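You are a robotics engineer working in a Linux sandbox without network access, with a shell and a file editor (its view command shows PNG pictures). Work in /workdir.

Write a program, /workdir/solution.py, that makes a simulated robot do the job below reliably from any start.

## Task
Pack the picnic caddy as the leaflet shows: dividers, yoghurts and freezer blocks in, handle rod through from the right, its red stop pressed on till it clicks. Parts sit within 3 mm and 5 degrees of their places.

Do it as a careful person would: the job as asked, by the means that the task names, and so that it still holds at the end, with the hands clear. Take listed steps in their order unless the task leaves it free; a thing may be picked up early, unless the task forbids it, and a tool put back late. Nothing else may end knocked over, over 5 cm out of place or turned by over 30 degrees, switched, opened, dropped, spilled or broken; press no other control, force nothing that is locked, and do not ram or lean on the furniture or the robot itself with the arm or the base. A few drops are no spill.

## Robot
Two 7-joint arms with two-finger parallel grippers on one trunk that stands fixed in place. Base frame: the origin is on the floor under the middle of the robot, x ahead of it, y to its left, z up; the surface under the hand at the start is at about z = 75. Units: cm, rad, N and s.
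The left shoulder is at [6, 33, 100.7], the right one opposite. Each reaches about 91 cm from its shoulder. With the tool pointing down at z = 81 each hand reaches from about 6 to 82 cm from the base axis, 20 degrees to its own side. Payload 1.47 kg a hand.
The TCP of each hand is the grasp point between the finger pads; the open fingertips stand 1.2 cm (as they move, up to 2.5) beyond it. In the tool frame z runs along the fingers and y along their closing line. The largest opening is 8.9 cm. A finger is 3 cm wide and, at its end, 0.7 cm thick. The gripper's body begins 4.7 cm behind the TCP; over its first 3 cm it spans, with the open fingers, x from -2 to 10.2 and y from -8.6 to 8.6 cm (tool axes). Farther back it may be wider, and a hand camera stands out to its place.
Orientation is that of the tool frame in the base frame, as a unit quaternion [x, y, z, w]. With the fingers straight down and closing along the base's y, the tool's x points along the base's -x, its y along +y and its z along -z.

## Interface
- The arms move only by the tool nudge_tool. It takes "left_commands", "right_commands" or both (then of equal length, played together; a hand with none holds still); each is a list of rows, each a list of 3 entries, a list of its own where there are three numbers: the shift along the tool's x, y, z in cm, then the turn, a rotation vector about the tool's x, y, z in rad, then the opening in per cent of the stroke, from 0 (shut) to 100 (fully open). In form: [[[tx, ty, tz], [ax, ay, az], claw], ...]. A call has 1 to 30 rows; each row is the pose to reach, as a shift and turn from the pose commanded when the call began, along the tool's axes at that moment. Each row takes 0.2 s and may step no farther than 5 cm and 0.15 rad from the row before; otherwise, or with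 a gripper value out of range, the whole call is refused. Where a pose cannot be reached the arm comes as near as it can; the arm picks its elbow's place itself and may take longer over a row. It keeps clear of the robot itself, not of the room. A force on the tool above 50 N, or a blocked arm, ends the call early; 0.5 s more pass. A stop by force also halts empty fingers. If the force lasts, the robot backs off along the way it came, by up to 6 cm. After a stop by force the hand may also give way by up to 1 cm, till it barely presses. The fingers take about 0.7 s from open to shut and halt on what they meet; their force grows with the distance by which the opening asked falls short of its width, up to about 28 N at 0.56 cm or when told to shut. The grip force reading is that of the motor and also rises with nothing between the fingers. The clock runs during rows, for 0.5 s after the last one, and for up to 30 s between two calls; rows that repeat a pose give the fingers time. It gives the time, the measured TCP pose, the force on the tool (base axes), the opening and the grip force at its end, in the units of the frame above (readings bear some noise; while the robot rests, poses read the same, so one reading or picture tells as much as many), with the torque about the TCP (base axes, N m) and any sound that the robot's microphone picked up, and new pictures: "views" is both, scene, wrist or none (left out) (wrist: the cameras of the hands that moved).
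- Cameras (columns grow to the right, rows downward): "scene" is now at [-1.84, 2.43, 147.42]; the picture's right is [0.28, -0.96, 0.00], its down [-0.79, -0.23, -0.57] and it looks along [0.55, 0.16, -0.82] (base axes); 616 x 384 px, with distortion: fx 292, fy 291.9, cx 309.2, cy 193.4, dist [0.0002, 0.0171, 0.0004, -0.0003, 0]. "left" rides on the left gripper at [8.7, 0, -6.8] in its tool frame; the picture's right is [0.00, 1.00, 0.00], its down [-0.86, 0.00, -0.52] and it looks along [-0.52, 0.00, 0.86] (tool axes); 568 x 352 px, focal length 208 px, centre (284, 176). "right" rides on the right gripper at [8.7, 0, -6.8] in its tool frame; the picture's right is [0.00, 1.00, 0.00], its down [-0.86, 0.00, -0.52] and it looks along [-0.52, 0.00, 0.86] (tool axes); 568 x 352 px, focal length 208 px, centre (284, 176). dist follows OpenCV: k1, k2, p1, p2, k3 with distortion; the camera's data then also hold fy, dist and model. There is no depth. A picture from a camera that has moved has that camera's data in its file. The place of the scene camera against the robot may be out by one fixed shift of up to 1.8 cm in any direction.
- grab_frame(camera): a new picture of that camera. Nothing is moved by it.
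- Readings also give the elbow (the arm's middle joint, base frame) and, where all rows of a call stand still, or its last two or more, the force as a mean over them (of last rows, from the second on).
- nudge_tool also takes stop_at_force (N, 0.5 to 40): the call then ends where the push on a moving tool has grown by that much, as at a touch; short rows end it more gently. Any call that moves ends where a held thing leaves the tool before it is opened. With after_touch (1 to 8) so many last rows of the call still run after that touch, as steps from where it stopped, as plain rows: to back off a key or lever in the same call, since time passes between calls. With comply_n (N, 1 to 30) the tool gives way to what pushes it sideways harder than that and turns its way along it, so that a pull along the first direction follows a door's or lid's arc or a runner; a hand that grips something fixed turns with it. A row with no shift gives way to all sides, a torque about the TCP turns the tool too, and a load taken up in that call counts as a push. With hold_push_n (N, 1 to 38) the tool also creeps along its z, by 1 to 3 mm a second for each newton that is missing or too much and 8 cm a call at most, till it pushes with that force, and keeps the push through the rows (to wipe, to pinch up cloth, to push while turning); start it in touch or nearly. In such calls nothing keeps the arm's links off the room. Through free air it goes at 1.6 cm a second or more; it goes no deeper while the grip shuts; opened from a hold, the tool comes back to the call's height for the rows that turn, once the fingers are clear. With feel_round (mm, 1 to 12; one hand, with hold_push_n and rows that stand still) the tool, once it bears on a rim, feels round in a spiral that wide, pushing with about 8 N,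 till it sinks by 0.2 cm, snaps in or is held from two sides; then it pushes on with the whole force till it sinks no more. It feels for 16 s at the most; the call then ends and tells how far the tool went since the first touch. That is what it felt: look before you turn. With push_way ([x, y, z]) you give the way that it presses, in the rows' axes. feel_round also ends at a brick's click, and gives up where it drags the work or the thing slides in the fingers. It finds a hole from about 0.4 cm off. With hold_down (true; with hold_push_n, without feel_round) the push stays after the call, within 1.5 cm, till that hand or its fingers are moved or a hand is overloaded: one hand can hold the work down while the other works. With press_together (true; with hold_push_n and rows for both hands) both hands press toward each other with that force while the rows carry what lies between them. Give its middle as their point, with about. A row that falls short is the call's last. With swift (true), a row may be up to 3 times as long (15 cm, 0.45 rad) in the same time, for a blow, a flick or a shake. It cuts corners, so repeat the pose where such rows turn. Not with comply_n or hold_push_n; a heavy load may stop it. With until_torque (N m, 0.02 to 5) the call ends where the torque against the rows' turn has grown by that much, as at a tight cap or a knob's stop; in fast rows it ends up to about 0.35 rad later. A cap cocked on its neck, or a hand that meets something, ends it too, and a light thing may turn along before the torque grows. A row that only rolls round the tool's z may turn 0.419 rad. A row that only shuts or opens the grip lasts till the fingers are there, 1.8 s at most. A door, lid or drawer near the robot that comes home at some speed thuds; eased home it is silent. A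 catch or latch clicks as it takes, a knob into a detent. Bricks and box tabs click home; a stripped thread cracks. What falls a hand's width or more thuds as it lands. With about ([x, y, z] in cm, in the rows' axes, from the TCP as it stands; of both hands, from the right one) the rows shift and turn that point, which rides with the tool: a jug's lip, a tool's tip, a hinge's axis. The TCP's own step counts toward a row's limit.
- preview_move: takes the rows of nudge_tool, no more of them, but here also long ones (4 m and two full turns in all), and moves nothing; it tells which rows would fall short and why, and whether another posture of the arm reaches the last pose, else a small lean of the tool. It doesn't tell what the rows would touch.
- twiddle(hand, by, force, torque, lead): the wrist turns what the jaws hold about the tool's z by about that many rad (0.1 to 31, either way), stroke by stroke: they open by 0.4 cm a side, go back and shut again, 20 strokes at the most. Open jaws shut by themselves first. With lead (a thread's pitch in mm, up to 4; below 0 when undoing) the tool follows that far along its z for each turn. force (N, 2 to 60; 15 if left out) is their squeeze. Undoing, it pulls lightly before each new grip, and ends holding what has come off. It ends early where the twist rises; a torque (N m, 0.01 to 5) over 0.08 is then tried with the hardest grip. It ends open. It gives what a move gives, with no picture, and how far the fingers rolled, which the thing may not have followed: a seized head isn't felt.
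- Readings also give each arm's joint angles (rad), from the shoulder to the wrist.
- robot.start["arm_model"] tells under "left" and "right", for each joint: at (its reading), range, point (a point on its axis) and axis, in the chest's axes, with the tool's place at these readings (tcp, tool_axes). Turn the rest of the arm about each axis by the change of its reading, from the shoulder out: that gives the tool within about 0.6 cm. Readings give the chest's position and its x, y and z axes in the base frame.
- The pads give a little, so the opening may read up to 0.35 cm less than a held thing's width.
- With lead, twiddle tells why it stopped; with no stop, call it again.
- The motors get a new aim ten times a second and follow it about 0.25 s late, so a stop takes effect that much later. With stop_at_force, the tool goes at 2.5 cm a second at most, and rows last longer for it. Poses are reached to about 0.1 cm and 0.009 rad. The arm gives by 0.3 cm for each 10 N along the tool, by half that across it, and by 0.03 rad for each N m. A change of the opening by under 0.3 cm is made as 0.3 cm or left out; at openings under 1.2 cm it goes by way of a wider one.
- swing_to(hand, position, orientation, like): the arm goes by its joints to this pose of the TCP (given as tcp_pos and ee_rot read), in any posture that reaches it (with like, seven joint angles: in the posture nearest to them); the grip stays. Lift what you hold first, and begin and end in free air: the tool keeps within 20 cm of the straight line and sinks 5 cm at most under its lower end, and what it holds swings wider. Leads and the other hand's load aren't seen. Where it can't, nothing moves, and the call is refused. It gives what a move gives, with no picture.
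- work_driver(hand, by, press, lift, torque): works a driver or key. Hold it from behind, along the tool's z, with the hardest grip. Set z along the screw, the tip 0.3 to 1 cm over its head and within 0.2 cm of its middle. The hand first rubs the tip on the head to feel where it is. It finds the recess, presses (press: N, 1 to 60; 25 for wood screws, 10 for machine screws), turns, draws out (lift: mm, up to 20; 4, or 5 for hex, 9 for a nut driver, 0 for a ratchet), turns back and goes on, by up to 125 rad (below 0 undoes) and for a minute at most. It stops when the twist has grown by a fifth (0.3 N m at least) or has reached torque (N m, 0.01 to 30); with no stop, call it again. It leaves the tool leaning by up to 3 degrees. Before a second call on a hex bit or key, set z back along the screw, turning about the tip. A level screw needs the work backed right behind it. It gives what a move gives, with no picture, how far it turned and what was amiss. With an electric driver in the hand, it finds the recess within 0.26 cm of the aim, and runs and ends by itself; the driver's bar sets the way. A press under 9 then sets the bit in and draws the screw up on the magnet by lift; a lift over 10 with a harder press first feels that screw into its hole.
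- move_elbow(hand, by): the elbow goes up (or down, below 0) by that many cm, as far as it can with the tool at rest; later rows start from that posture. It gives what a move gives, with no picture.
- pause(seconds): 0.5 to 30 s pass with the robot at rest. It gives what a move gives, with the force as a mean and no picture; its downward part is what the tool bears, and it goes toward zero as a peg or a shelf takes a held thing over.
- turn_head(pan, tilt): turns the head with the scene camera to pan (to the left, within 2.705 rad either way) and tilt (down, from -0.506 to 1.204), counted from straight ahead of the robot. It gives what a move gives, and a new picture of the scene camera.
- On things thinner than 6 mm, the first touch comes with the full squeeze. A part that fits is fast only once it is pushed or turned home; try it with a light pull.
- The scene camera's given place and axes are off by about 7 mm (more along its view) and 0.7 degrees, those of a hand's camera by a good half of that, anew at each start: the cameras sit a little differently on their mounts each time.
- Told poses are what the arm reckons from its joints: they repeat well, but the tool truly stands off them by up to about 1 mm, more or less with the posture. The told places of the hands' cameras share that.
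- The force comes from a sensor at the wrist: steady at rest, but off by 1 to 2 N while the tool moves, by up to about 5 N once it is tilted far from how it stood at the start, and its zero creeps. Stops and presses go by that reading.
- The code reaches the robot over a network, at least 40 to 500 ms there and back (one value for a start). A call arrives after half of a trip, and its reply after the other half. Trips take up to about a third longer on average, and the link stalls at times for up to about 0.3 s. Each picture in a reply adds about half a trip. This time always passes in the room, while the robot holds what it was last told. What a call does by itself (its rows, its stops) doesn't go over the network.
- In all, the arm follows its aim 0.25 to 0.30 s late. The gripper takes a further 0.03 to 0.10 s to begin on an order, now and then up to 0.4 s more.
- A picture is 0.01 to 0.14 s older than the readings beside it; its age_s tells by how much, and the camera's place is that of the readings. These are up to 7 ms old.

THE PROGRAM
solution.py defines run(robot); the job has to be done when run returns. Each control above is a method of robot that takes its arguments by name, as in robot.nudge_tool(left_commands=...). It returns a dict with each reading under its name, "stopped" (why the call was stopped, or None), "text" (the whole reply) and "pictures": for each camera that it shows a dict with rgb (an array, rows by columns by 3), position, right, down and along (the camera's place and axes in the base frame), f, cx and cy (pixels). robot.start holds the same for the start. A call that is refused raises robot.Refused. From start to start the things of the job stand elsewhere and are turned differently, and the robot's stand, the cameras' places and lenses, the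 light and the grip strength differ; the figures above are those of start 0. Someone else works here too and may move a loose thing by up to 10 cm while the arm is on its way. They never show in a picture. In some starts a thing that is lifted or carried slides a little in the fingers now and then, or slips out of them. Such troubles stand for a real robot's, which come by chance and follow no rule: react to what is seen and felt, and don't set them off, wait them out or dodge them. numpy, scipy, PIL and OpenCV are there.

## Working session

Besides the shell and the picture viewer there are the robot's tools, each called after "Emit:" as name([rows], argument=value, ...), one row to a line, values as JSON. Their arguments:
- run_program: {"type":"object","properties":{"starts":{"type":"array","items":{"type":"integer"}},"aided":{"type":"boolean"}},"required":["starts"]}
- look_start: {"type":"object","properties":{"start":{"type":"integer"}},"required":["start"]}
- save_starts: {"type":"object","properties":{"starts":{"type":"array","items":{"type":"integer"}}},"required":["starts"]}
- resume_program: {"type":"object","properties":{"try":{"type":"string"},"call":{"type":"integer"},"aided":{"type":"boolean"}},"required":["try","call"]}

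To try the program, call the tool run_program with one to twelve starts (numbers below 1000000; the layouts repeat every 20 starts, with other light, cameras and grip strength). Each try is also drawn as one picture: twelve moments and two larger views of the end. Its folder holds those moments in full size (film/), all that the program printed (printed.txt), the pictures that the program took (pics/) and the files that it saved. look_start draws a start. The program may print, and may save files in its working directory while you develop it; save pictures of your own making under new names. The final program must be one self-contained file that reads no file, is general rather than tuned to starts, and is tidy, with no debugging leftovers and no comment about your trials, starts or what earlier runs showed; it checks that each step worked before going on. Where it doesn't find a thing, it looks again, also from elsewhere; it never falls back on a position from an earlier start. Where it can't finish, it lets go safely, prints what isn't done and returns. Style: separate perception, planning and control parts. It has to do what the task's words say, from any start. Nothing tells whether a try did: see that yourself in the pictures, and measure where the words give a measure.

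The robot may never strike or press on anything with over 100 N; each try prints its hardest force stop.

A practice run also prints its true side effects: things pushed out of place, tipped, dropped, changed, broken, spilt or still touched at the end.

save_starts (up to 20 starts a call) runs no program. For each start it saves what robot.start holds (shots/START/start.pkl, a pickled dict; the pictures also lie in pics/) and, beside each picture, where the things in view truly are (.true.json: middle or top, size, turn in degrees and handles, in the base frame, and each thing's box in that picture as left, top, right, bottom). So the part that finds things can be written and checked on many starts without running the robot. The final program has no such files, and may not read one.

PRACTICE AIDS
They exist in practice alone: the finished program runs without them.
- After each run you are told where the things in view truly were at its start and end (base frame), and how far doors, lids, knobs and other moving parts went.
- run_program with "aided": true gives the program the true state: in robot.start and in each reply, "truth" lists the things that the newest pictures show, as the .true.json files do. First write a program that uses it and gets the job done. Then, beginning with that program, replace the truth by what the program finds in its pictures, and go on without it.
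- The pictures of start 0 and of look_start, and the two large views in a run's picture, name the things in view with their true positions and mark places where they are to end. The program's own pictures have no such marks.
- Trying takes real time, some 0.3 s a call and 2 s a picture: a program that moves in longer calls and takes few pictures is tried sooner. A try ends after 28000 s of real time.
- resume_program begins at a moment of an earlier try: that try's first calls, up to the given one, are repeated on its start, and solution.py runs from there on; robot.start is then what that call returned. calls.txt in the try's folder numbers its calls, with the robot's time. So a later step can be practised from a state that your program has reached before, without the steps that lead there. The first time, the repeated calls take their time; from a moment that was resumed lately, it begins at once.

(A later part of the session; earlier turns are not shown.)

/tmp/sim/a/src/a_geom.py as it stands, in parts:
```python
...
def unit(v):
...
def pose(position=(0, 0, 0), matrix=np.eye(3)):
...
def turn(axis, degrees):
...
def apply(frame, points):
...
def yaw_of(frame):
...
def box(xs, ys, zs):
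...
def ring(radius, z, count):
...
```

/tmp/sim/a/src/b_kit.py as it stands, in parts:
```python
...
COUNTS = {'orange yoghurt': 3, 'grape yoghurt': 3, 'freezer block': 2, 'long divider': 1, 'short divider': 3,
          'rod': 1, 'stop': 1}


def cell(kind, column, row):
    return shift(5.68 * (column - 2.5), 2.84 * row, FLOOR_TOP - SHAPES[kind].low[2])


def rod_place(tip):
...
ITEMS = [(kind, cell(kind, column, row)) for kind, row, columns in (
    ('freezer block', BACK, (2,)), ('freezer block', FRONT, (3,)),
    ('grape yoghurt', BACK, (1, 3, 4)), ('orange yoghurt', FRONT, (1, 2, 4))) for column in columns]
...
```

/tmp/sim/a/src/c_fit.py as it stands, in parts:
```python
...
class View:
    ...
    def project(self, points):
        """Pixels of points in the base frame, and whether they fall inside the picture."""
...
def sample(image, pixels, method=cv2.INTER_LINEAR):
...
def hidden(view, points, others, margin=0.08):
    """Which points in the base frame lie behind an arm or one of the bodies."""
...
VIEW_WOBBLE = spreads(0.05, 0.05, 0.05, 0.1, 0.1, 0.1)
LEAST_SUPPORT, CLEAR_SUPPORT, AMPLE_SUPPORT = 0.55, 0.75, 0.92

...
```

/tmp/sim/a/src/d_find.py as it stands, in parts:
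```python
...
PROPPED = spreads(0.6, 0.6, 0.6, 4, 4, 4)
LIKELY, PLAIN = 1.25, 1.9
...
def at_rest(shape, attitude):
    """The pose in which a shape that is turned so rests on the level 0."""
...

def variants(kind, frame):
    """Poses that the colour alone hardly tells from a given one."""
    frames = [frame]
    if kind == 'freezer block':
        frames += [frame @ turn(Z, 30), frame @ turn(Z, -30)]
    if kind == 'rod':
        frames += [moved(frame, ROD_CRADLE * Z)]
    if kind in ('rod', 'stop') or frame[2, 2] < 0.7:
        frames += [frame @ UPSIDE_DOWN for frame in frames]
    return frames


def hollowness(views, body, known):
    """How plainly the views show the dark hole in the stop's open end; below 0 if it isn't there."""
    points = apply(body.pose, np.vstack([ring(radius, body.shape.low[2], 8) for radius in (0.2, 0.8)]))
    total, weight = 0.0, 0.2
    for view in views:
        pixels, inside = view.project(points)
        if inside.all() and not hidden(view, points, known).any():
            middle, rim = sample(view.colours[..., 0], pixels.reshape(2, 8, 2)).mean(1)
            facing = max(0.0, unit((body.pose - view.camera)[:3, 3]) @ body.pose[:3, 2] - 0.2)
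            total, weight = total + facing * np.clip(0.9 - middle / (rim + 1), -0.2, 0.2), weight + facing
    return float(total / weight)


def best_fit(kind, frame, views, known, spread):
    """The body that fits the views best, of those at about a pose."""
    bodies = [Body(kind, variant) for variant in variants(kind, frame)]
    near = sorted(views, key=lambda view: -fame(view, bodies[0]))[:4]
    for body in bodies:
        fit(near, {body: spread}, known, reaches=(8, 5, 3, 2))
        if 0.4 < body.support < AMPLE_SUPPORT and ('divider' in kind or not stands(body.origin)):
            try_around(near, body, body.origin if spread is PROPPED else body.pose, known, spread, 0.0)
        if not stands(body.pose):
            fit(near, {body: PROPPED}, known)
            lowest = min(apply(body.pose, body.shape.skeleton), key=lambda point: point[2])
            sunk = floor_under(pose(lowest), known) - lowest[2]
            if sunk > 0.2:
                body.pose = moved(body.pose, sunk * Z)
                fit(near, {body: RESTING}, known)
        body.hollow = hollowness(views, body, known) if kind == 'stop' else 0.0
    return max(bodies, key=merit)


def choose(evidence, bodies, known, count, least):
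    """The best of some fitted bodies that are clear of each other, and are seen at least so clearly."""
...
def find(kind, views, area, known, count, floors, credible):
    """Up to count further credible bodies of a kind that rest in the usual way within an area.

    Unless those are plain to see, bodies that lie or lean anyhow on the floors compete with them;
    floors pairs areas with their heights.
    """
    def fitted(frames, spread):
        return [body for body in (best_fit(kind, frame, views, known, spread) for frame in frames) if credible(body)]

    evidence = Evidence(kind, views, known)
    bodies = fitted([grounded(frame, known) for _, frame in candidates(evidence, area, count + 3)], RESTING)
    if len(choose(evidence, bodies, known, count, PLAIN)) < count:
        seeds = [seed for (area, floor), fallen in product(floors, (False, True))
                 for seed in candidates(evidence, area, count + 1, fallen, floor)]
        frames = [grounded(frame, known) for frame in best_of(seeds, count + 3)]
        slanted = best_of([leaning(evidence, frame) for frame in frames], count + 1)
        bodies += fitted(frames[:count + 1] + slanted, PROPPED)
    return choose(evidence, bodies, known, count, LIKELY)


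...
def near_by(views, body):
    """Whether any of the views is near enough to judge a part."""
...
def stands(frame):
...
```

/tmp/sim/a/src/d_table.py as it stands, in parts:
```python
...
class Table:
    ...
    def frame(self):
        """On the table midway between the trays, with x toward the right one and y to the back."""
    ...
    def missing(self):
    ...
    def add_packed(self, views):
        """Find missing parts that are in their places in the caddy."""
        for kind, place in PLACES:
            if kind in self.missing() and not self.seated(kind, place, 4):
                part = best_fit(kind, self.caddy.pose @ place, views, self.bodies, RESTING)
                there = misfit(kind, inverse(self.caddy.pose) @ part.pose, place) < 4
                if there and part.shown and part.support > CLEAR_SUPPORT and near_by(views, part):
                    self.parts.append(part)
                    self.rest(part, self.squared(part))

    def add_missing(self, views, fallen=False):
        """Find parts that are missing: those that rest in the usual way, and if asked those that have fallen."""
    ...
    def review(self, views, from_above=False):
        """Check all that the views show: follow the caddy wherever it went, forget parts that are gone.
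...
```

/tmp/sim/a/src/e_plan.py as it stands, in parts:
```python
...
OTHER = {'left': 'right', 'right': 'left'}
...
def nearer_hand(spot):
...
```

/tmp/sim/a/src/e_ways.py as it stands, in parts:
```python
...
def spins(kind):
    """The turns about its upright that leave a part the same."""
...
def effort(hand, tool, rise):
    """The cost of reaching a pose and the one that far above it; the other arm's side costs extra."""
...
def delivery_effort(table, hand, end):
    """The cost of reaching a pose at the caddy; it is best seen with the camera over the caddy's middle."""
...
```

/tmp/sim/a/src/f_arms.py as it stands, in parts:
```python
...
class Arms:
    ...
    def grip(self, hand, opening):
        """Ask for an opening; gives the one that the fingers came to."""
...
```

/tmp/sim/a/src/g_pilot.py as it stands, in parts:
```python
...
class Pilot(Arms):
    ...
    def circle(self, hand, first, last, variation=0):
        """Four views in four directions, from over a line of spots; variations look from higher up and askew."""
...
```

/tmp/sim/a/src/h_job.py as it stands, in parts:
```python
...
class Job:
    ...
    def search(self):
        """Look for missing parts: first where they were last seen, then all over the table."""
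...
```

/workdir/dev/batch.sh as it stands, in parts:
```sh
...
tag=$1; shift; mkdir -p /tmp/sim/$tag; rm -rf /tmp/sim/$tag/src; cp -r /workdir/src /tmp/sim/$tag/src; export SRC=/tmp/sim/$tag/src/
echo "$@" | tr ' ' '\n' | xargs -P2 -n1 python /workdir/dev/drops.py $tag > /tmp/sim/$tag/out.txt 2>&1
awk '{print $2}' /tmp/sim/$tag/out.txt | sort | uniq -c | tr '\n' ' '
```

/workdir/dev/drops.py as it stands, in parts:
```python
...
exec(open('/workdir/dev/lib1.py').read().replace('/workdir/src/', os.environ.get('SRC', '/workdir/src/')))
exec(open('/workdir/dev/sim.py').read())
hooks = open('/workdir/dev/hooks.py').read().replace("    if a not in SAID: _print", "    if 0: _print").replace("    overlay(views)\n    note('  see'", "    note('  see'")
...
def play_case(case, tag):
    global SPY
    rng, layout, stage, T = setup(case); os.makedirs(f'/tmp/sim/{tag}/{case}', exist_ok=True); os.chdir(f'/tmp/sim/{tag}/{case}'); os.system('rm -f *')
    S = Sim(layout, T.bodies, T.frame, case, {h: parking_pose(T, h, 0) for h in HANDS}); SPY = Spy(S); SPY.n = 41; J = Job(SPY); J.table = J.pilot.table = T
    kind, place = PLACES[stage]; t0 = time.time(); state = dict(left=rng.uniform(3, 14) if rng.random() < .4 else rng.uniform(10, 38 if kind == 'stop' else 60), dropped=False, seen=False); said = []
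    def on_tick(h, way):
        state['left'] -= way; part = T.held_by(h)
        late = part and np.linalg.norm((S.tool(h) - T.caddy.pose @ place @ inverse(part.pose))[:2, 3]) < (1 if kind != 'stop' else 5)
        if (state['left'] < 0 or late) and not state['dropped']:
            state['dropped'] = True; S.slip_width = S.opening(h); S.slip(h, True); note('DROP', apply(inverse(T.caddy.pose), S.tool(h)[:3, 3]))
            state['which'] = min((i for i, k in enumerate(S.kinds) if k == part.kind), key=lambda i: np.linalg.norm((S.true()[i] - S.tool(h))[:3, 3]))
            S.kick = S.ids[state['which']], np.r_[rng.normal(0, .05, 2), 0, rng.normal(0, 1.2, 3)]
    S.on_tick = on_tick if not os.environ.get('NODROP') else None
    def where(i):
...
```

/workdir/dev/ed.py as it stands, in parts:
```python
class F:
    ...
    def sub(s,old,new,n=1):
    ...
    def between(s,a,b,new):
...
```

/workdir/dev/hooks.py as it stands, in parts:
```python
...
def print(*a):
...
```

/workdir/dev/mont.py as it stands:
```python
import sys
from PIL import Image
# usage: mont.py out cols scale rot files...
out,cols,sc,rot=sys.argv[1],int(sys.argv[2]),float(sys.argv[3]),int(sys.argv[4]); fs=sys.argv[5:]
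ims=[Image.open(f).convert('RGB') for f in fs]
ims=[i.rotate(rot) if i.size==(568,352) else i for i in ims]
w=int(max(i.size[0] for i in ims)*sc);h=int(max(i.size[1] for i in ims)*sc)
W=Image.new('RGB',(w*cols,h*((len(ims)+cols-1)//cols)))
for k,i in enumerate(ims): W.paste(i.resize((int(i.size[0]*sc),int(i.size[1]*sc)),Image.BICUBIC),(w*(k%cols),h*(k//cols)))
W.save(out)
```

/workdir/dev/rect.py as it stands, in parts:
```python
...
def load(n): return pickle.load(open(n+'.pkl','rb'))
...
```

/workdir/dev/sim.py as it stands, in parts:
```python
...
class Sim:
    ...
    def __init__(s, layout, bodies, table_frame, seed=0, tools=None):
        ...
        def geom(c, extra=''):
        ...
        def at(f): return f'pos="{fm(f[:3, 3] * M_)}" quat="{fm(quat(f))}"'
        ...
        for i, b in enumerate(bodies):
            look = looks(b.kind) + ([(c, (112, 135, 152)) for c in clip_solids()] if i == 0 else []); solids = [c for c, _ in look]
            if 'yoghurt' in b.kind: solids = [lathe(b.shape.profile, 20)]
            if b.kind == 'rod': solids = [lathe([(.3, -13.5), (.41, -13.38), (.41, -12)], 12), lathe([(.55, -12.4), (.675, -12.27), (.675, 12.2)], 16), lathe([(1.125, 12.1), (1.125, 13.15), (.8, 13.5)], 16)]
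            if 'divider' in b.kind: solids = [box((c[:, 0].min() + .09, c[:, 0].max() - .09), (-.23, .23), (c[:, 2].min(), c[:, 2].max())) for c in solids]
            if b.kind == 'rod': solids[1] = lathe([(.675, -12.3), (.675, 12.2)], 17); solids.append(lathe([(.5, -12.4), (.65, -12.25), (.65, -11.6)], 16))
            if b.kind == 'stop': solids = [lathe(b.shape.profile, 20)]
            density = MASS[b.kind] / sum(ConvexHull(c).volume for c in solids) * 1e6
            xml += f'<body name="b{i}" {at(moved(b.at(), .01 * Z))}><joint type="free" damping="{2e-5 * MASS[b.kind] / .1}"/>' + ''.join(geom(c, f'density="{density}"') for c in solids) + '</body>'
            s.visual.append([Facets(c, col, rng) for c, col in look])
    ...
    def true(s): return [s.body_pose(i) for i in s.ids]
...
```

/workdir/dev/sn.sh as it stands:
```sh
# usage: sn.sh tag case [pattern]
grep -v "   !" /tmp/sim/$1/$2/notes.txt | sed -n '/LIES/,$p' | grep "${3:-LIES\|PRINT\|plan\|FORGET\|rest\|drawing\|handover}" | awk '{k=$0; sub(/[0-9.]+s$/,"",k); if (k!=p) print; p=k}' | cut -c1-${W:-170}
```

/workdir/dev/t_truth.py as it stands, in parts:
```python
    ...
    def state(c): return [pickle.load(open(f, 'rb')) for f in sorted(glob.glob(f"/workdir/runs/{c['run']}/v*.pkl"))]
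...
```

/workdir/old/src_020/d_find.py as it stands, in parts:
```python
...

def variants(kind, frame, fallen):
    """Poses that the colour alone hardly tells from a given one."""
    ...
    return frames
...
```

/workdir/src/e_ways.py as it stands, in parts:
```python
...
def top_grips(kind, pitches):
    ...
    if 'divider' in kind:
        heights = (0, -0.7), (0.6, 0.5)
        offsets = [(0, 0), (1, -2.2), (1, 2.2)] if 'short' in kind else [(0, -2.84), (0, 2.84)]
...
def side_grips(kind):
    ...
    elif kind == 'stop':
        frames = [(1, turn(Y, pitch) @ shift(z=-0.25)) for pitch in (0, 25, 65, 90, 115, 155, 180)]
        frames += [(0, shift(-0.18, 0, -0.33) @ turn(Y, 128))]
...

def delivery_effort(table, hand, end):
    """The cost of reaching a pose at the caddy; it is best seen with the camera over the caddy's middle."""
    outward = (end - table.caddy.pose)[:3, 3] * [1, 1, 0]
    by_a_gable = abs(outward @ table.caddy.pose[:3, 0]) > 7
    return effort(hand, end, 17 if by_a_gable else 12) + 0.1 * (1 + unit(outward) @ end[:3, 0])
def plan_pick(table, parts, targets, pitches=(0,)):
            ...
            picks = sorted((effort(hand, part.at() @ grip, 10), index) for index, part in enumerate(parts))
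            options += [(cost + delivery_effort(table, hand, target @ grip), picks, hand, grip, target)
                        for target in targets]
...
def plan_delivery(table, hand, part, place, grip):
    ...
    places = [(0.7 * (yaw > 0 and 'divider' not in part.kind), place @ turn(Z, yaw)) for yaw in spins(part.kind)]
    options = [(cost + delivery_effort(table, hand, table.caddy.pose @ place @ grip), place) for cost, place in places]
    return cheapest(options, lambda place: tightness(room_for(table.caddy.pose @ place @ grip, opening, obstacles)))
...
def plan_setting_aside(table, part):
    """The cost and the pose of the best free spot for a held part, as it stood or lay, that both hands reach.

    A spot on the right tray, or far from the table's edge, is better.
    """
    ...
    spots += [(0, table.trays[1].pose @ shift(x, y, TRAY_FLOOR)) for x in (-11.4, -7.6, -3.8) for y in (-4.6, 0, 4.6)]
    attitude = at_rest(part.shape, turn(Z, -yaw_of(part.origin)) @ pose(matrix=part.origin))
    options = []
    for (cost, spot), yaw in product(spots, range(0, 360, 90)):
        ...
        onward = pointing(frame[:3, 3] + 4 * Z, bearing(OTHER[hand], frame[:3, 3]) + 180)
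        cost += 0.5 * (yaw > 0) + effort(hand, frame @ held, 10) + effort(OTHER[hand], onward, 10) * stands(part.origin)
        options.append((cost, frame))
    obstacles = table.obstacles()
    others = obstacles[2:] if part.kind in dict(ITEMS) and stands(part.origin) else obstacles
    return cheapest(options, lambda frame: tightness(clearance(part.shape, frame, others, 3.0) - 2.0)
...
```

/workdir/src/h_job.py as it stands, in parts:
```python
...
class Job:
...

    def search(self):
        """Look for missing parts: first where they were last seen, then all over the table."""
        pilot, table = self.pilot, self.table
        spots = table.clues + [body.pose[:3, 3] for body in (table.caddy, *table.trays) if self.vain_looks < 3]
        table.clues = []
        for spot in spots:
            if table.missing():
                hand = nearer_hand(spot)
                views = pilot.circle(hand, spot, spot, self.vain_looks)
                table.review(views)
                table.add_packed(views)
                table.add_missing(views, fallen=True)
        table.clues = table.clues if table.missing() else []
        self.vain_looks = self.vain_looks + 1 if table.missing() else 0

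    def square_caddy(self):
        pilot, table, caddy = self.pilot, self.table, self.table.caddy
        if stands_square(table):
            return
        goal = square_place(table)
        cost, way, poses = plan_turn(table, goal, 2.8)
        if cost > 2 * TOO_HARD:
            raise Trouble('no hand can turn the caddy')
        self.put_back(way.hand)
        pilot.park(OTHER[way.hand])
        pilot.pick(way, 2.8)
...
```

```bash
cd /workdir; cat > /tmp/e1.py <<'EOF'
import sys; sys.path.insert(0,'dev'); from ed import F
with F('src/b_kit.py') as f:
    f.sub("""          'rod': 1, 'stop': 1}
""", """          'rod': 1, 'stop': 1}

# What tells a part's top from its bottom: points in a hole or slot, points beside it, and the lines of sight into it.
HOLLOWS = {kind: ([box((-x, x), (0,), side * np.linspace(0.5, 2.0, 4)) for x in (0.03, 0.9)], (Y, -Y))
           for kind, side in (('short divider', 1), ('long divider', -1))}
HOLLOWS['stop'] = [ring(radius, -0.9, 8) for radius in (0.2, 0.8)], (Z,)
""")
with F('src/c_fit.py') as f:
    f.sub("LEAST_SUPPORT, CLEAR_SUPPORT, AMPLE_SUPPORT = 0.55, 0.75, 0.92", "LEAST_SUPPORT, CLEAR_SUPPORT, SURE_SUPPORT, AMPLE_SUPPORT = 0.55, 0.75, 0.86, 0.92")
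with F('src/d_find.py') as f:
    f.sub("def variants(kind, frame):", "def variants(kind, frame, fallen):")
    f.sub("    if kind in ('rod', 'stop') or frame[2, 2] < 0.7:", "    if kind in ('rod', 'stop') or fallen:")
    f.between("def hollowness(", "def best_fit(", '''def hollowness(views, body, known):
    """How plainly the views show the stop's hole or a divider's slot where it should be; below 0 if it isn't there."""
    points, sights = HOLLOWS[body.kind]
    points, sights = apply(body.pose, np.vstack(points)), np.array(sights) @ body.pose[:3, :3].T
    total, weight = 0.0, 0.2
    for view in views:
        pixels, inside = view.project(points)
        if inside.all() and not hidden(view, points, known).any():
            within, beside = sample(view.colours, pixels.reshape(2, 8, 2)).mean(1)
            contrast = np.linalg.norm(within - beside) / (beside[0] + 1)
            facing = max(0.0, max(sights @ unit((body.pose - view.camera)[:3, 3])) - 0.2)
            total, weight = total + facing * min(contrast - 0.1, 0.2), weight + facing
    return float(total / weight)


''')
    f.sub("variants(kind, frame)]", "variants(kind, frame, spread is PROPPED)]")
    f.sub("if kind == 'stop' else 0.0", "if kind in HOLLOWS else 0.0")
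    f.sub("    if len(choose(evidence, bodies, known, count, PLAIN)) < count:", "    if sum(body.support > SURE_SUPPORT for body in choose(evidence, bodies, known, count, PLAIN)) < count:")
with F('src/d_table.py') as f:
    f.sub("""                if there and part.shown and part.support > CLEAR_SUPPORT and near_by(views, part):""",
          """                enough = SURE_SUPPORT if 'divider' in kind else CLEAR_SUPPORT
                if there and part.shown and part.support > enough and near_by(views, part):""")
with F('src/e_ways.py') as f:
    f.sub("heights = (0, -0.7), (0.6, 0.5)", "heights = (0, -0.7), (0.6, 0.5), (2.0, 1.3)")
    f.sub("for pitch in (0, 25, 65, 90, 115, 155, 180)]", "for pitch in (0, 25, 65, 90, 115)]")
    f.sub('''def delivery_effort(table, hand, end):''', '''def delivery_effort(table, hand, kind, end):''')
    f.sub("by_a_gable = abs(outward @ table.caddy.pose[:3, 0]) > 7", "by_a_gable = kind == 'long divider' or abs(outward @ table.caddy.pose[:3, 0]) > 7")
    f.sub("delivery_effort(table, hand, target @ grip)", "delivery_effort(table, hand, kind, target @ grip)")
    f.sub("""    options = [(cost + delivery_effort(table, hand, table.caddy.pose @ place @ grip), place) for cost, place in places]""",
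          """    options = [(cost + delivery_effort(table, hand, part.kind, table.caddy.pose @ place @ grip), place)
               for cost, place in places]""")
    f.sub('''best free spot for a held part, as it stood or lay, that both hands reach.

    A spot on the right tray, or far from the table's edge, is better.''', '''best free spot for a held part that both hands reach.

    The part stands or lies on its side, as suits the grip. A spot on the right tray, or far from the edge, is better.''')
    f.sub("""    attitude = at_rest(part.shape, turn(Z, -yaw_of(part.origin)) @ pose(matrix=part.origin))
""", """    stable = [np.eye(4)] + [turn(X, 90) @ turn(Z, yaw) for yaw in spins(part.kind)]
    attitude = at_rest(part.shape, min(stable, key=lambda frame: (frame @ held)[2, 2]))
""")
    f.sub("effort(OTHER[hand], onward, 10) * stands(part.origin)", "effort(OTHER[hand], onward, 10) * stands(attitude)")
    f.sub("dict(ITEMS) and stands(part.origin) else", "dict(ITEMS) and stands(attitude) else")
with F('src/h_job.py') as f:
    f.between("    def search(self):", "    def square_caddy", '''    def search(self):
        """Look for missing parts: first where they were last seen, then all over the table."""
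        table = self.table
        spots = table.clues + [body.pose[:3, 3] for body in (table.caddy, *table.trays) if self.vain_looks < 3]
        table.clues = []
        for spot in spots:
            for part in self.search_round(spot):
                far = np.linalg.norm((part.at()[:3, 3] - spot)[:2]) > 6
                if far and part.support < SURE_SUPPORT and part in table.parts:
                    table.parts.remove(part)
                    self.search_round(part.at()[:3, 3])
        table.clues = table.clues if table.missing() else []
        self.vain_looks = self.vain_looks + 1 if table.missing() else 0

    def search_round(self, spot):
        """If any part is missing, look all round a spot; gives those that were found."""
        table, known = self.table, list(self.table.parts)
        if table.missing():
            views = self.pilot.circle(nearer_hand(spot), spot, spot, self.vain_looks)
            table.review(views)
            table.add_packed(views)
            table.add_missing(views, fallen=True)
        return [part for part in table.parts if part not in known]

''')
with F('dev/drops.py') as f:
    f.sub("dropped=False, seen=False); said = []", "dropped=False, seen=False); said = []\n    if case >= 1000: state['left'] = rng.uniform(6, 24)")
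with F('dev/sim.py') as f:
    f.sub("""''.join(geom(c, f'density="{density}"') for c in solids)""", """''.join(geom(c, f'density="{density}"' + (' condim="6" friction=".55 .003 .0004"' if b.shape.profile else '')) for c in solids)""")
EOF
python /tmp/e1.py; cat dev/ed.py; sed -n 108,114p dev/hooks.py | cut -c1-200; grep -n -A3 "def best_fit" src/d_find.py | head; grep -n "def square_caddy" src/h_job.py; (bash dev/batch.sh b $(seq 1000 1067) > /tmp/b.txt 2>&1 &) ; sleep 560; sort -n /tmp/sim/b/out.txt | cut -c1-150
```

```text
class F:
    def __init__(s,name): s.p='/workdir/'+name; s.s=open(s.p).read()
    def sub(s,old,new,n=1):
        assert old in s.s,old
        s.s=s.s.replace(old,new) if n==0 else s.s.replace(old,new,n); return s
    def between(s,a,b,new):
        i=s.s.index(a); j=s.s.index(b,i) if b else len(s.s)
        s.s=s.s[:i]+new+s.s[j:]; return s
    def __enter__(s): return s
    def __exit__(s,t,*a):
        if t is None: open(s.p,'w').write(s.s)
    t0 = time.time(); r = _plan_drawing(table, part); note('  drawing', part.kind, round(r[0], 2), *([r[1][0], r[1][1][:3, 3], r[1][2]] if r[1] else []), f'{time.time() - t0:.1f}s'); return r
_hollowness = hollowness
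def hollowness(views, body, known):
    r = _hollowness(views, body, known)
    if body.kind == 'stop' and body.support > 0.55: note('  hollow', round(r, 3), body.pose[:3, 3], body.pose[:3, 2], round(merit(body), 2))
    return r
_plan_turn = plan_turn
190:def best_fit(kind, frame, views, known, spread):
191-    """The body that fits the views best, of those at about a pose."""
192-    bodies = [Body(kind, variant) for variant in variants(kind, frame, spread is PROPPED)]
193-    near = sorted(views, key=lambda view: -fame(view, bodies[0]))[:4]
131:    def square_caddy(self):
1000 ok L4 s12 rod | L tray [-33.2  -7.2   2. ] tilt 90 | troubles 1 calls 88 F6 50s 
1001 ok L18 s13 stop | L tray [-25.   -3.1   1.3] tilt 0 | troubles 1 calls 39 F1 7s 
1002 ok L12 s13 stop | L tray [-24.7  -2.3   1.3] tilt 0 | troubles 1 calls 39 F1 8s 
1003 ok L5 s0 short divider | L tray [-30.5   4.7   2.8] tilt 12 | troubles 1 calls 50 F5 18s 
1004 ok L14 s1 short divider | L tray [-38.9   2.8   3.5] tilt 8 | troubles 1 calls 48 F5 17s 
1005 ok L8 s2 short divider | L tray [-32.2  -2.5   1.8] tilt 61 | troubles 1 calls 65 F5 26s 
1006 FAIL L10 s3 long divider | table [-33.   11.2   1.2] tilt 109 | troubles 8 calls 86 F11 69s ['long divider']
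1007 ok L1 s3 long divider | L tray [-30.8   8.    4. ] tilt 0 | troubles 1 calls 46 F5 33s 
1008 ok L7 s4 freezer block | R tray [42.1  3.5  5.3] tilt 0 | troubles 1 calls 39 F3 8s 
1009 ok L14 s5 freezer block | table [33.9 16.8  2.2] tilt 90 | troubles 2 calls 134 F8 48s 
1010 ok L13 s6 grape yoghurt | R tray [21.8  6.1  2.7] tilt 86 | troubles 1 calls 175 F3 78s 
1011 ok L5 s7 grape yoghurt | table [26.8 12.2  3.1] tilt 100 | troubles 1 calls 67 F3 22s 
1012 ok L14 s8 grape yoghurt | R tray [23.3 -1.3  2.6] tilt 89 | troubles 1 calls 128 F3 97s 
1013 ok L2 s9 orange yoghurt | table [10.5 -8.2  2.3] tilt 88 | troubles 1 calls 98 F3 62s 
1014 ok L11 s10 orange yoghurt | table [ 10.5 -12.3   2.3] tilt 88 | troubles 1 calls 76 F3 38s 
1015 ok L11 s11 orange yoghurt | table [14.   2.4  4. ] tilt 61 | troubles 1 calls 59 F4 36s 
1016 ok L12 s12 rod | L tray [-25.8  -3.7   1.5] tilt 88 | troubles 1 calls 90 F6 48s 
1017 ok L19 s12 rod | L tray [-33.6  -6.1   1.8] tilt 91 | troubles 1 calls 91 F6 65s 
1018 ok L17 s13 stop | L tray [-23.3  -2.4   1.3] tilt 0 | troubles 1 calls 38 F1 7s 
1019 FAIL L6 s13 stop | table [-14.7   7.    1.1] tilt 90 | troubles 8 calls 121 F16 98s ['stop']
1020 ok L17 s0 short divider | L tray [-30.2   1.5   2.2] tilt 48 | troubles 2 calls 147 F5 61s 
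1022 ok L17 s2 short divider | L tray [-38.8  -1.9   3.5] tilt 11 | troubles 1 calls 48 F5 14s 
1023 ok L5 s3 long divider | L tray [-25.1   6.8   1.8] tilt 90 | troubles 1 calls 58 F5 31s 
1024 ok L11 s3 long divider | L tray [-33.6   7.9   2.8] tilt 0 | troubles 1 calls 46 F5 9s 
```

```bash
cd /workdir; sleep 575
```

```text
(no output)
```

```bash
cd /workdir; sleep 400; cat /tmp/b.txt; sort -n /tmp/sim/b/out.txt | grep -v " ok " | cut -c1-150; wc -l /tmp/sim/b/out.txt; for c in $(grep FAIL /tmp/sim/b/out.txt | cut -d' ' -f1 | sort -n); do echo "== $c"; W=170 bash dev/sn.sh b $c | head -11; done; python dev/mont.py m0.png 4 1 0 $(for c in $(grep FAIL /tmp/sim/b/out.txt | cut -d' ' -f1| sort -n); do echo /tmp/sim/b/$c/drop.png /tmp/sim/b/$c/end.png; done)
```

```text
1006 FAIL L10 s3 long divider | table [-33.   11.2   1.2] tilt 109 | troubles 8 calls 86 F11 69s ['long divider']
1019 FAIL L6 s13 stop | table [-14.7   7.    1.1] tilt 90 | troubles 8 calls 121 F16 98s ['stop']
1021 FAIL L3 s1 short divider | L tray [-20.6   4.5   1.8] tilt 90 | troubles 9 calls 191 F5 124s ['short divider']
1025 FAIL L14 s4 freezer block | R tray [38.4  0.1  5.5] tilt 34 | troubles 5 calls 175 F11 106s ['freezer block']
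1037 FAIL L7 s0 short divider | L tray [-34.    6.1   2.2] tilt 46 | troubles 9 calls 248 F8 159s ['short divider']
1041 FAIL L17 s3 long divider | table [-30.5  11.    1.2] tilt 112 | troubles 8 calls 87 F12 79s ['long divider']
1058 FAIL L19 s3 long divider | table [-30.3  12.3   1. ] tilt 107 | troubles 8 calls 73 F11 46s ['long divider']
1059 FAIL L12 s4 freezer block | table [11.9 20.1  2.2] tilt 90 | troubles 8 calls 286 F14 222s ['freezer block']
64 /tmp/sim/b/out.txt
== 1006
51 16 LIES table [-33.   11.2   1.2] tilt 109
51 16 FORGET long divider [51.04 33.58 95.  ]
63 34   rest long divider  [54.2  34.05 76.29] [ 0.95 -0.02 -0.31] 0.98
63 34   plan long divider 3.13 left [54.2  34.05 76.29] tool z [-0.1  -0.02 -0.99] grip [-2.84  1.22 -0.26] yaw -91 open 6.5 2.8s
71 51 PRINT put in the long divider: the fingers met something on their way to the long divider
75 52 FORGET long divider [54.21 34.05 76.27]
83 66   rest long divider  [54.21 34.06 76.3 ] [ 0.95 -0.02 -0.31] 0.98
83 66   plan long divider 3.35 left [54.21 34.06 76.3 ] tool z [-0.1  -0.02 -0.99] grip [ 2.84  1.22 -0.26] yaw -91 open 6.5 2.7s
88 77 PRINT put in the long divider: the left hand fell short by 5.9 cm (the force on the tool changed by as much as was asked)
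92 78   plan long divider 3.33 left [54.19 34.07 76.29] tool z [-0.1  -0.02 -0.99] grip [ 2.84  1.22 -0.26] yaw -91 open 6.5 2.8s
95 82 PRINT put in the long divider: the left hand fell short by 5.9 cm (the force on the tool changed by as much as was asked)
== 1019
50 21 LIES table [-14.7   7.    1.1] tilt 90
50 21 FORGET stop [46.4  18.87 94.56]
62 39   rest stop  [49.97 14.29 76.19] [ 0.99 -0.02 -0.12] 0.91
62 39   plan stop 35.79 left [49.97 14.29 76.19] tool z [-0.13 -0.34 -0.93] grip [-1.59  0.58  0.9 ] yaw 180 open 4.0 0.7s
62 39   plan stop 15.47 left [49.97 14.29 76.19] tool z [ 0.52 -0.41 -0.75] grip [-1.58  0.91 -1.9 ] yaw -169 open 2.9 6.2s
62 39   drawing stop 2.79 left [50.05 15.38 79.71] [-14.    -0.12   0.  ] 4.8s
70 67 PRINT stop: room had to be made round the stop
74 68 FORGET stop [49.97 14.29 76.19]
83 87   rest stop  [46.9  14.34 75.9 ] [-0. -0. -1.] 0.88
83 87   plan stop inf 0.0s
83 87   plan stop 6.98 left [46.9  14.34 75.9 ] tool z [ 0.39 -0.68 -0.62] grip [-0.91 -1.58 -1.9 ] yaw 120 open 3.3 4.0s
== 1021
50 18 LIES L tray [-20.6   4.5   1.8] tilt 90
50 18 FORGET short divider [46.7  37.03 95.01]
62 36   rest short divider  [48.01 38.37 76.98] [ 1.   -0.02  0.04] 0.99
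62 36   plan short divider 0.15 left [42.16 56.68 77.81] tool z [ 0. -0. -1.] grip [0.   0.   1.81] yaw -94 open 2.2 0.1s
85 78   rest short divider in caddy [0.  0.  3.1] [0. 0. 1.] 0.98
89 80   plan short divider 2.25 left [48.01 38.37 76.98] tool z [ 0.04 -0.   -1.  ] grip [-3.9   1.74  0.  ] yaw 89 open 6.5 1.7s
94 92 PRINT put in the short divider: the short divider is not where it was
98 94 FORGET short divider [48.01 38.37 76.98]
106 108   rest short divider  [48.02 38.37 76.98] [ 1.   -0.02  0.05] 0.99
106 108   plan short divider 2.42 left [48.02 38.37 76.98] tool z [ 0.05  0.   -1.  ] grip [-3.9   1.74  0.  ] yaw 89 open 6.5 1.8s
112 122 PRINT put in the short divider: the short divider is not where it was
== 1025
49 11 LIES R tray [38.4  0.1  5.5] tilt 34
49 11 FORGET freezer block [ 37.77 -33.25  91.99]
62 32   rest freezer block  [ 32.93 -31.05  78.08] [-0.39  0.91  0.11] 0.68
62 32   plan freezer block 1.11 right [ 28.31 -35.21  80.25] tool z [ 0. -0. -1.] grip [0.  0.  3.4] yaw 178 open 6.04 0.1s
76 58   rest freezer block in caddy [-2.84  2.84  5.55] [0. 0. 1.] 1.0
79 61   plan freezer block 3.2 right [ 32.93 -31.05  78.08] tool z [-0.22  0.47 -0.85] grip [-0.82  0.   -2.58] yaw 113 open 5.34 0.7s
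83 68 PRINT put in the freezer block: the freezer block is not where it was
87 70 FORGET freezer block [ 32.93 -31.05  78.08]
95 85   rest freezer block  [ 33.25 -31.    78.06] [-0.28  0.96 -0.07] 0.72
95 85   plan freezer block 3.59 right [ 33.25 -31.    78.06] tool z [-0.21  0.31 -0.93] grip [-0.82  0.   -2.58] yaw 104 open 6.04 1.0s
99 95 PRINT put in the freezer block: the right hand fell short by 2.3 cm (the force on the tool changed by as much as was asked)
== 1037
51 16 LIES L tray [-34.    6.1   2.2] tilt 46
51 16 FORGET short divider [53.7  42.65 89.79]
63 34   rest short divider  [55.3  44.59 77.27] [0.72 0.01 0.69] 0.97
63 34   plan short divider 0.7 left [52.6  33.52 77.82] tool z [ 0. -0. -1.] grip [0.   0.   1.81] yaw -89 open 2.2 0.2s
86 77   rest short divider in caddy [-5.68  0.    3.1 ] [0. 0. 1.] 0.99
90 79   plan short divider 0.0 left [47.3  48.2  77.82] tool z [ 0. -0. -1.] grip [0.   0.   1.81] yaw -89 open 2.2 0.1s
114 125   rest short divider in caddy [0.  0.  3.1] [0. 0. 1.] 0.97
118 127   plan short divider 25.44 left [55.3  44.59 77.27] tool z [ 0.14 -0.   -0.99] grip [-3.9   0.7   0.51] yaw -89 open 5.88 9.9s
118 127   plan long divider 2.52 left [57.52 41.05 77.88] tool z [-0.01 -0.   -1.  ] grip [-2.84  0.    3.81] yaw -89 open 2.2 0.7s
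118 127   drawing short divider inf 0.3s
135 164   rest long divider  [47.05 10.59 77.4 ] [ 0. -0.  1.] 0.95
== 1041
51 15 LIES table [-30.5  11.    1.2] tilt 112
51 15 FORGET long divider [45.4  37.19 94.74]
63 33   rest long divider  [48.38 37.06 76.35] [ 0.93 -0.01 -0.36] 0.99
63 33   plan long divider 3.89 left [48.38 37.06 76.35] tool z [-0.16 -0.01 -0.99] grip [-2.84  1.66 -0.35] yaw -91 open 6.5 4.3s
71 48 PRINT put in the long divider: the fingers met something on their way to the long divider
75 50 FORGET long divider [48.4  37.05 76.32]
83 64   rest long divider  [48.4  37.06 76.34] [ 0.93 -0.01 -0.36] 0.98
83 64   plan long divider 4.04 left [48.4  37.06 76.34] tool z [-0.15 -0.01 -0.99] grip [ 2.84  1.66 -0.35] yaw -91 open 6.5 4.0s
88 75 PRINT put in the long divider: the left hand fell short by 6.1 cm (the force on the tool changed by as much as was asked)
92 76   plan long divider 4.04 left [48.39 37.06 76.33] tool z [-0.15 -0.01 -0.99] grip [ 2.84  1.66 -0.35] yaw -91 open 6.5 4.0s
95 80 PRINT put in the long divider: the left hand fell short by 6.1 cm (the force on the tool changed by as much as was asked)
== 1058
51 17 LIES table [-30.3  12.3   1. ] tilt 107
51 17 FORGET long divider [51.68 32.02 95.01]
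63 35   rest long divider  [55.16 35.22 76.14] [ 0.96  0.11 -0.26] 0.99
63 35   plan long divider 2.96 left [55.16 35.22 76.14] tool z [-0.05  0.   -1.  ] grip [ 2.84  1.22 -0.26] yaw -84 open 6.5 2.6s
68 46 PRINT put in the long divider: the left hand fell short by 5.8 cm (the force on the tool changed by as much as was asked)
72 47   plan long divider 3.01 left [55.15 35.22 76.11] tool z [-0.05  0.   -1.  ] grip [ 2.84  1.22 -0.26] yaw -84 open 6.5 2.5s
75 51 PRINT put in the long divider: the left hand fell short by 5.8 cm (the force on the tool changed by as much as was asked)
79 52   plan long divider 3.02 left [55.15 35.24 76.11] tool z [-0.05  0.01 -1.  ] grip [ 2.84  1.22 -0.26] yaw -84 open 6.5 2.4s
82 56 PRINT put in the long divider: the left hand fell short by 5.8 cm (the force on the tool changed by as much as was asked)
86 57   plan long divider 3.02 left [55.15 35.24 76.11] tool z [-0.05  0.01 -1.  ] grip [ 2.84  1.22 -0.26] yaw -84 open 6.5 2.4s
89 60 PRINT put in the long divider: the left hand fell short by 5.8 cm (the force on the tool changed by as much as was asked)
== 1059
50 15 LIES table [11.9 20.1  2.2] tilt 90
50 15 FORGET freezer block [ 49.18 -20.39  92.93]
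54 19 FORGET grape yoghurt [ 47.3 -13.8  80.3]
54 19 FORGET grape yoghurt [ 47.6 -21.4  80.3]
62 32   rest grape yoghurt  [ 60.48 -34.11  77.39] [0.97 0.25 0.01] 0.98
62 32   rest grape yoghurt  [53.95 -6.35 77.32] [1.   0.07 0.01] 0.98
62 32   rest freezer block  [63.36 -5.5  77.3 ] [-0.17  0.98 -0.  ] 0.97
62 32   plan freezer block 0.34 right [ 38.94 -36.87  80.25] tool z [ 0.  0. -1.] grip [0.  0.  3.4] yaw 92 open 6.04 0.1s
77 62   rest freezer block in caddy [-2.84  2.84  5.55] [-0.  0.  1.] 1.0
80 65   plan freezer block 35.53 right [63.36 -5.5  77.3 ] tool z [-0.01 -0.   -1.  ] grip [-1.7  0.  -0.8] yaw -80 open 6.04 2.1s
80 65   plan grape yoghurt 14.09 left [53.95 -6.35 77.32] tool z [ 0.02 -0.05 -1.  ] grip [-1.68  0.    1.  ] yaw -176 open 6.18 13.8s
```

View /workdir/m0.png

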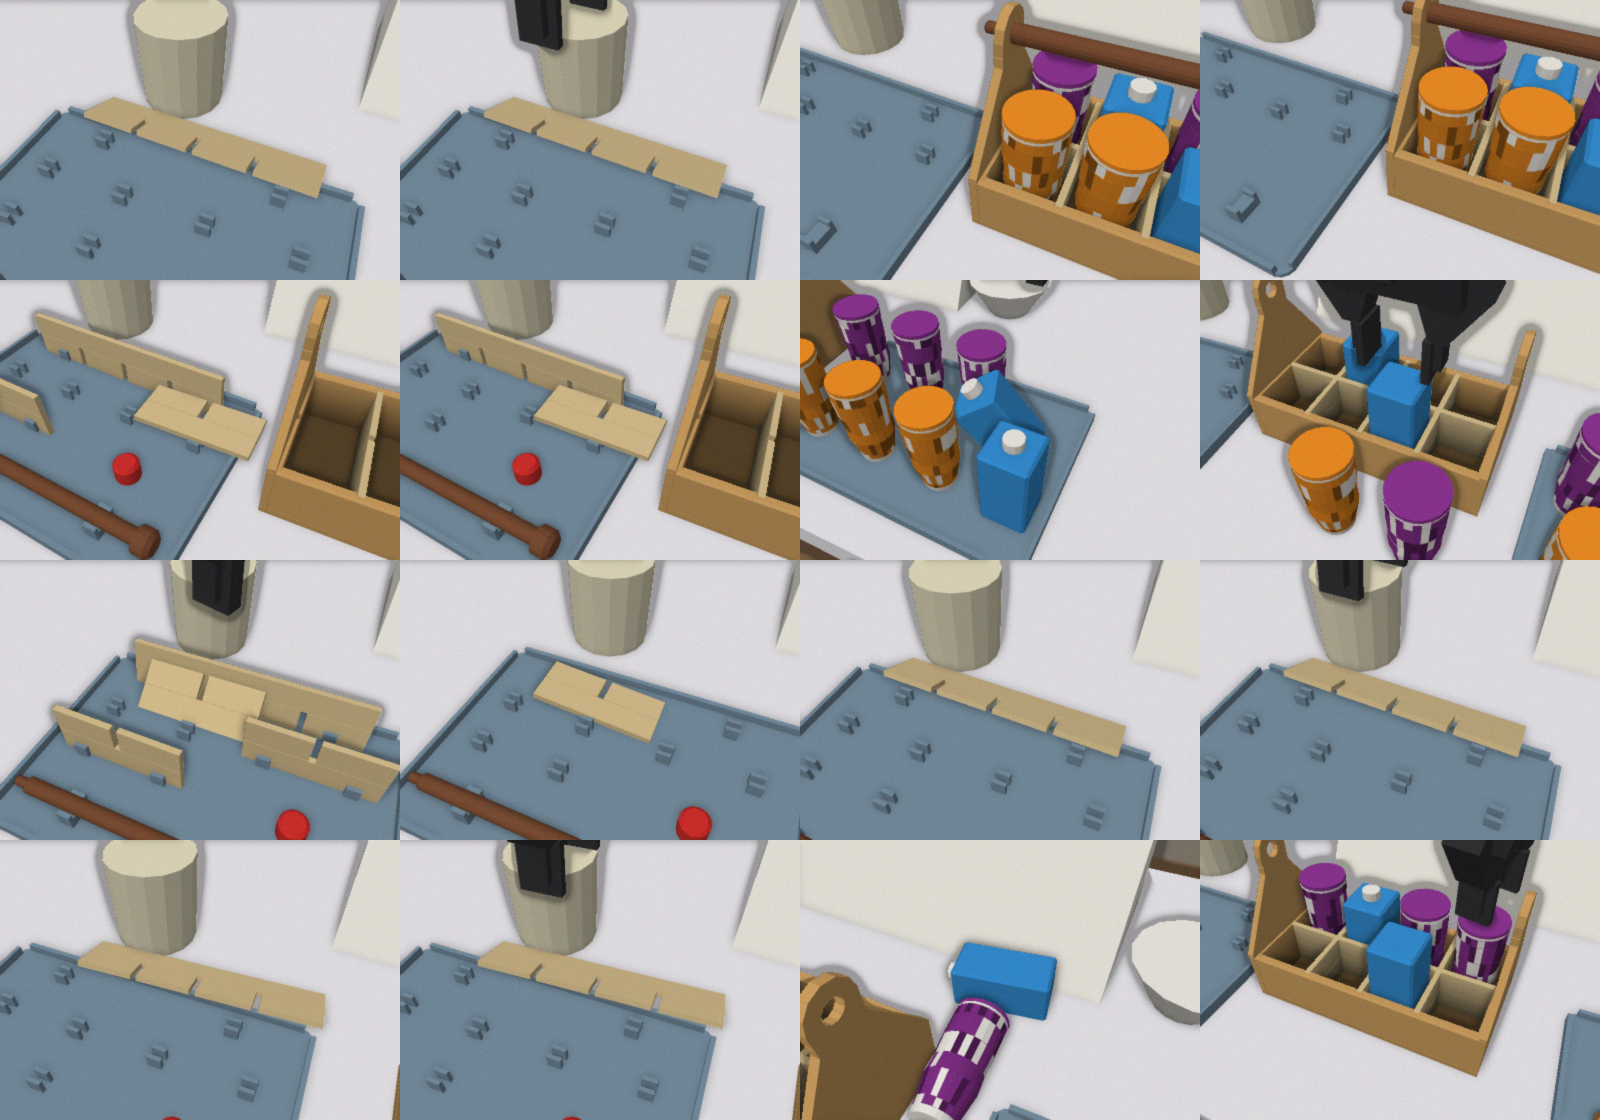

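```bash
cd /workdir; cat /tmp/b.txt; grep -v " ok " /tmp/sim/b/out.txt | tail -3 | cut -c1-150; grep "see l " /tmp/sim/b/1021/notes.txt | cut -c1-150 | tail -4; echo; W=150 bash dev/sn.sh b 1037 | sed -n 12,26p; echo; W=150 bash dev/sn.sh b 1059 | sed -n 12,34p; echo;  W=150 bash dev/sn.sh b 1025 | sed -n 12,30p; echo; W=150 bash dev/sn.sh b 1019 | sed -n 11,22p; python - <<'EOF'
import json
T=json.load(open('/workdir/shots/3/pics/000_scene.true.json'))
print([t['name'] for t in T['things']], T.keys())
EOF
python dev/views.py /tmp/sim/b/1021 93 96 2 1
```

```text
1041 FAIL L17 s3 long divider | table [-30.5  11.    1.2] tilt 112 | troubles 8 calls 87 F12 79s ['long divider']
1058 FAIL L19 s3 long divider | table [-30.3  12.3   1. ] tilt 107 | troubles 8 calls 73 F11 46s ['long divider']
1059 FAIL L12 s4 freezer block | table [11.9 20.1  2.2] tilt 90 | troubles 8 calls 286 F14 222s ['freezer block']
166 213   see l | short divider s0.00? d0.00/0.0 err[-0.02 -0.    0.16] tilt 90
184 243   see l | short divider s0.00? d0.00/0.0 err[-0.02  0.    0.16] tilt 90
202 273   see l | short divider s0.00? d0.00/0.0 err[-0.02 -0.    0.16] tilt 90
220 303   see l | short divider s0.00? d0.00/0.0 err[-0.02 -0.    0.16] tilt 90

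137 166 PRINT put in the short divider: room had to be made round the short divider
141 168 FORGET long divider [47.05 10.59 77.4 ]
141 168 FORGET short divider [55.3  44.59 77.27]
149 181   rest long divider  [47.03 10.62 77.46] [0. 0. 1.] 0.99
157 195   rest short divider  [55.88 44.59 76.45] [1.   0.03 0.03] 1.0
157 195   plan short divider 2.09 left [55.88 44.59 76.45] tool z [ 0.03  0.12 -0.99] grip [3.9  1.74 0.  ] yaw -88 open 6.5 1.0s
163 204 PRINT put in the short divider: the fingers met something on their way to the short divider
167 206 FORGET short divider [55.9  44.63 76.43]
175 220   rest short divider  [55.89 44.59 76.44] [1.   0.04 0.02] 1.0
175 220   plan short divider 3.66 left [55.89 44.59 76.44] tool z [ 0.02  0.12 -0.99] grip [3.9  1.74 0.  ] yaw -88 open 6.5 3.5s
182 234 PRINT put in the short divider: the fingers met something on their way to the short divider
186 236 FORGET short divider [55.9  44.63 76.42]
194 250   rest short divider  [55.88 44.59 76.44] [1.   0.04 0.02] 1.0
194 250   plan short divider 5.13 left [55.88 44.59 76.44] tool z [ 0.02  0.12 -0.99] grip [3.9  1.74 0.  ] yaw -88 open 6.5 6.3s
201 263 PRINT put in the short divider: the fingers met something on their way to the short divider

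80 65   drawing freezer block 2.37 right [63.36 -5.5  81.97] [ 0.12 14.    0.  ] 0.5s
87 84 PRINT put in the freezer block: room had to be made round the freezer block
91 85 FORGET freezer block [63.36 -5.5  77.3 ]
99 100   rest freezer block  [63.44 -4.2  77.33] [-0.17  0.99 -0.01] 0.99
99 100   plan freezer block 35.45 right [63.44 -4.2  77.33] tool z [ 0.   -0.01 -1.  ] grip [-1.7  0.  -0.8] yaw -80 open 6.04 2.1s
99 100   plan grape yoghurt 14.1 left [54.   -6.32 77.31] tool z [ 0.02 -0.05 -1.  ] grip [-1.68  0.    1.  ] yaw -176 open 6.18 13.5s
99 100   drawing freezer block 2.49 right [63.44 -4.2  82.01] [ 0.11 14.    0.  ] 0.4s
106 119 PRINT put in the freezer block: room had to be made round the freezer block
110 120 FORGET freezer block [63.44 -4.2  77.33]
118 135   rest freezer block  [63.46 -2.42 77.33] [-0.17  0.99 -0.01] 0.99
118 135   plan freezer block 35.54 right [63.46 -2.42 77.33] tool z [ 0.01 -0.01 -1.  ] grip [-1.7  0.  -0.8] yaw -80 open 5.34 2.1s
118 135   drawing freezer block 2.69 right [63.46 -2.42 82.  ] [ 0.11 14.    0.  ] 0.5s
125 154 PRINT put in the freezer block: room had to be made round the freezer block
129 155 FORGET freezer block [63.46 -2.42 77.33]
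137 170   rest freezer block  [63.47 -1.42 77.35] [-0.17  0.99 -0.01] 0.99
137 170   plan freezer block 35.59 right [63.47 -1.42 77.35] tool z [ 0.01 -0.01 -1.  ] grip [-1.7  0.  -0.8] yaw -80 open 5.34 2.0s
137 170   drawing freezer block inf 0.4s
137 170 PRINT put in the freezer block: there is no way to take the freezer block
140 170   plan freezer block 35.57 right [63.45 -1.45 77.35] tool z [ 0.01 -0.01 -1.  ] grip [-1.7  0.  -0.8] yaw -80 open 5.34 2.0s
140 170   drawing freezer block 2.8 left [63.22 -1.44 82.1 ] [ 0.11 14.    0.  ] 0.4s
149 199 PRINT put in the freezer block: room had to be made round the freezer block
153 200 FORGET freezer block [63.45 -1.45 77.35]
155 205 PRINT recover: the arms are in each other's way

103 96   plan freezer block 8.73 right [ 33.16 -30.3   78.04] tool z [-0.2   0.32 -0.93] grip [-1.54  0.   -2.92] yaw 103 open 6.04 1.2s
103 96   plan grape yoghurt 0.01 right [ 37.68 -27.9   80.29] tool z [ 0. -0. -1.] grip [0.   0.   4.18] yaw -72 open 6.18 1.5s
103 96   plan orange yoghurt 0.85 right [ 28.36 -27.46  80.33] tool z [ 0.   -0.01 -1.  ] grip [0.   0.   4.16] yaw -72 open 6.35 1.4s
103 96   drawing freezer block 1.66 right [ 33.16 -30.74  83.1 ] [ 0.01 -9.    0.  ] 1.2s
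117 124   rest orange yoghurt  [28.08  6.64 79.9 ] [ 0. -0.  1.] 0.89
119 126 PRINT put in the freezer block: room had to be made round the freezer block
123 127 FORGET orange yoghurt [28.08  6.64 79.9 ]
123 127 FORGET freezer block [ 33.16 -30.3   78.04]
133 148   rest orange yoghurt  [28.19  6.55 79.91] [0. 0. 1.] 0.98
141 163   rest freezer block  [ 33.22 -27.51  77.75] [-0.12  0.99  0.  ] 0.99
141 163   plan freezer block 55.36 right [ 33.22 -27.51  77.75] tool z [-0.1   0.76 -0.64] grip [-0.58  0.   -1.49] yaw 96 open 6.04 1.9s
141 163   plan grape yoghurt 0.0 right [ 38.01 -20.3   80.31] tool z [ 0. -0. -1.] grip [0.   0.   4.18] yaw 168 open 6.18 1.4s
141 163   plan grape yoghurt 0.01 right [ 37.69 -27.9   80.31] tool z [ 0. -0. -1.] grip [0.   0.   4.18] yaw 118 open 6.18 1.3s
141 163   plan orange yoghurt 0.25 left [ 28.79 -19.99  80.3 ] tool z [-0. -0. -1.] grip [0.   0.   4.16] yaw 38 open 6.35 1.3s
141 163   drawing freezer block 1.63 right [ 33.22 -27.51  82.42] [-5.  0.  0.] 0.9s
156 192   rest grape yoghurt  [28.12 -1.11 79.9 ] [-0. -0.  1.] 0.93
158 194 PRINT put in the freezer block: room had to be made round the freezer block
162 195 FORGET grape yoghurt [28.12 -1.11 79.9 ]
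162 195 FORGET freezer block [ 33.22 -27.51  77.75]

83 87   plan stop 6.98 left [46.9  14.34 75.9 ] tool z [ 0.39 -0.68 -0.62] grip [-0.91 -1.58 -1.9 ] yaw 120 open 3.3 4.0s
83 87   drawing stop 2.95 left [46.89 15.44 79.21] [-9.   -0.08  0.  ] 4.3s
86 94 PRINT stop: the left hand fell short by 10.4 cm (the force on the tool changed by as much as was asked)
90 95 FORGET stop [46.9  14.34 75.9 ]
99 114   rest stop  [46.98 14.41 76.17] [0.01 1.   0.03] 0.99
99 114   plan stop 33.2 left [46.98 14.41 76.17] tool z [-0.01 -0.68 -0.73] grip [-0.74  0.    2.4 ] yaw -90 open 4.0 0.6s
99 114   plan stop 8.23 left [46.98 14.41 76.17] tool z [ 0.15 -0.39 -0.91] grip [-2.05  0.36  0.97] yaw -93 open 4.0 5.3s
99 114   drawing stop inf 0.3s
102 119 PRINT stop: the left hand fell short by 10.1 cm (the force on the tool changed by as much as was asked)
106 120 FORGET stop [46.98 14.41 76.17]
114 134   rest stop  [46.97 14.42 76.2 ] [0.01 1.   0.03] 1.0
114 134   plan stop 33.42 left [46.97 14.42 76.2 ] tool z [ 0.04 -0.68 -0.73] grip [-0.74  0.    2.4 ] yaw -92 open 4.0 0.6s
['wooden picnic caddy', 'short divider', 'short divider', 'short divider', 'long divider', 'handle rod', 'sealed grape yoghurt', 'sealed grape yoghurt', 'sealed grape yoghurt', 'blue freezer block', 'sealed orange yoghurt', 'sealed orange yoghurt', 'sealed orange yoghurt', 'blue freezer block', 'red end stop', 'right caddy tray'] dict_keys(['time_s', 'things'])
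```

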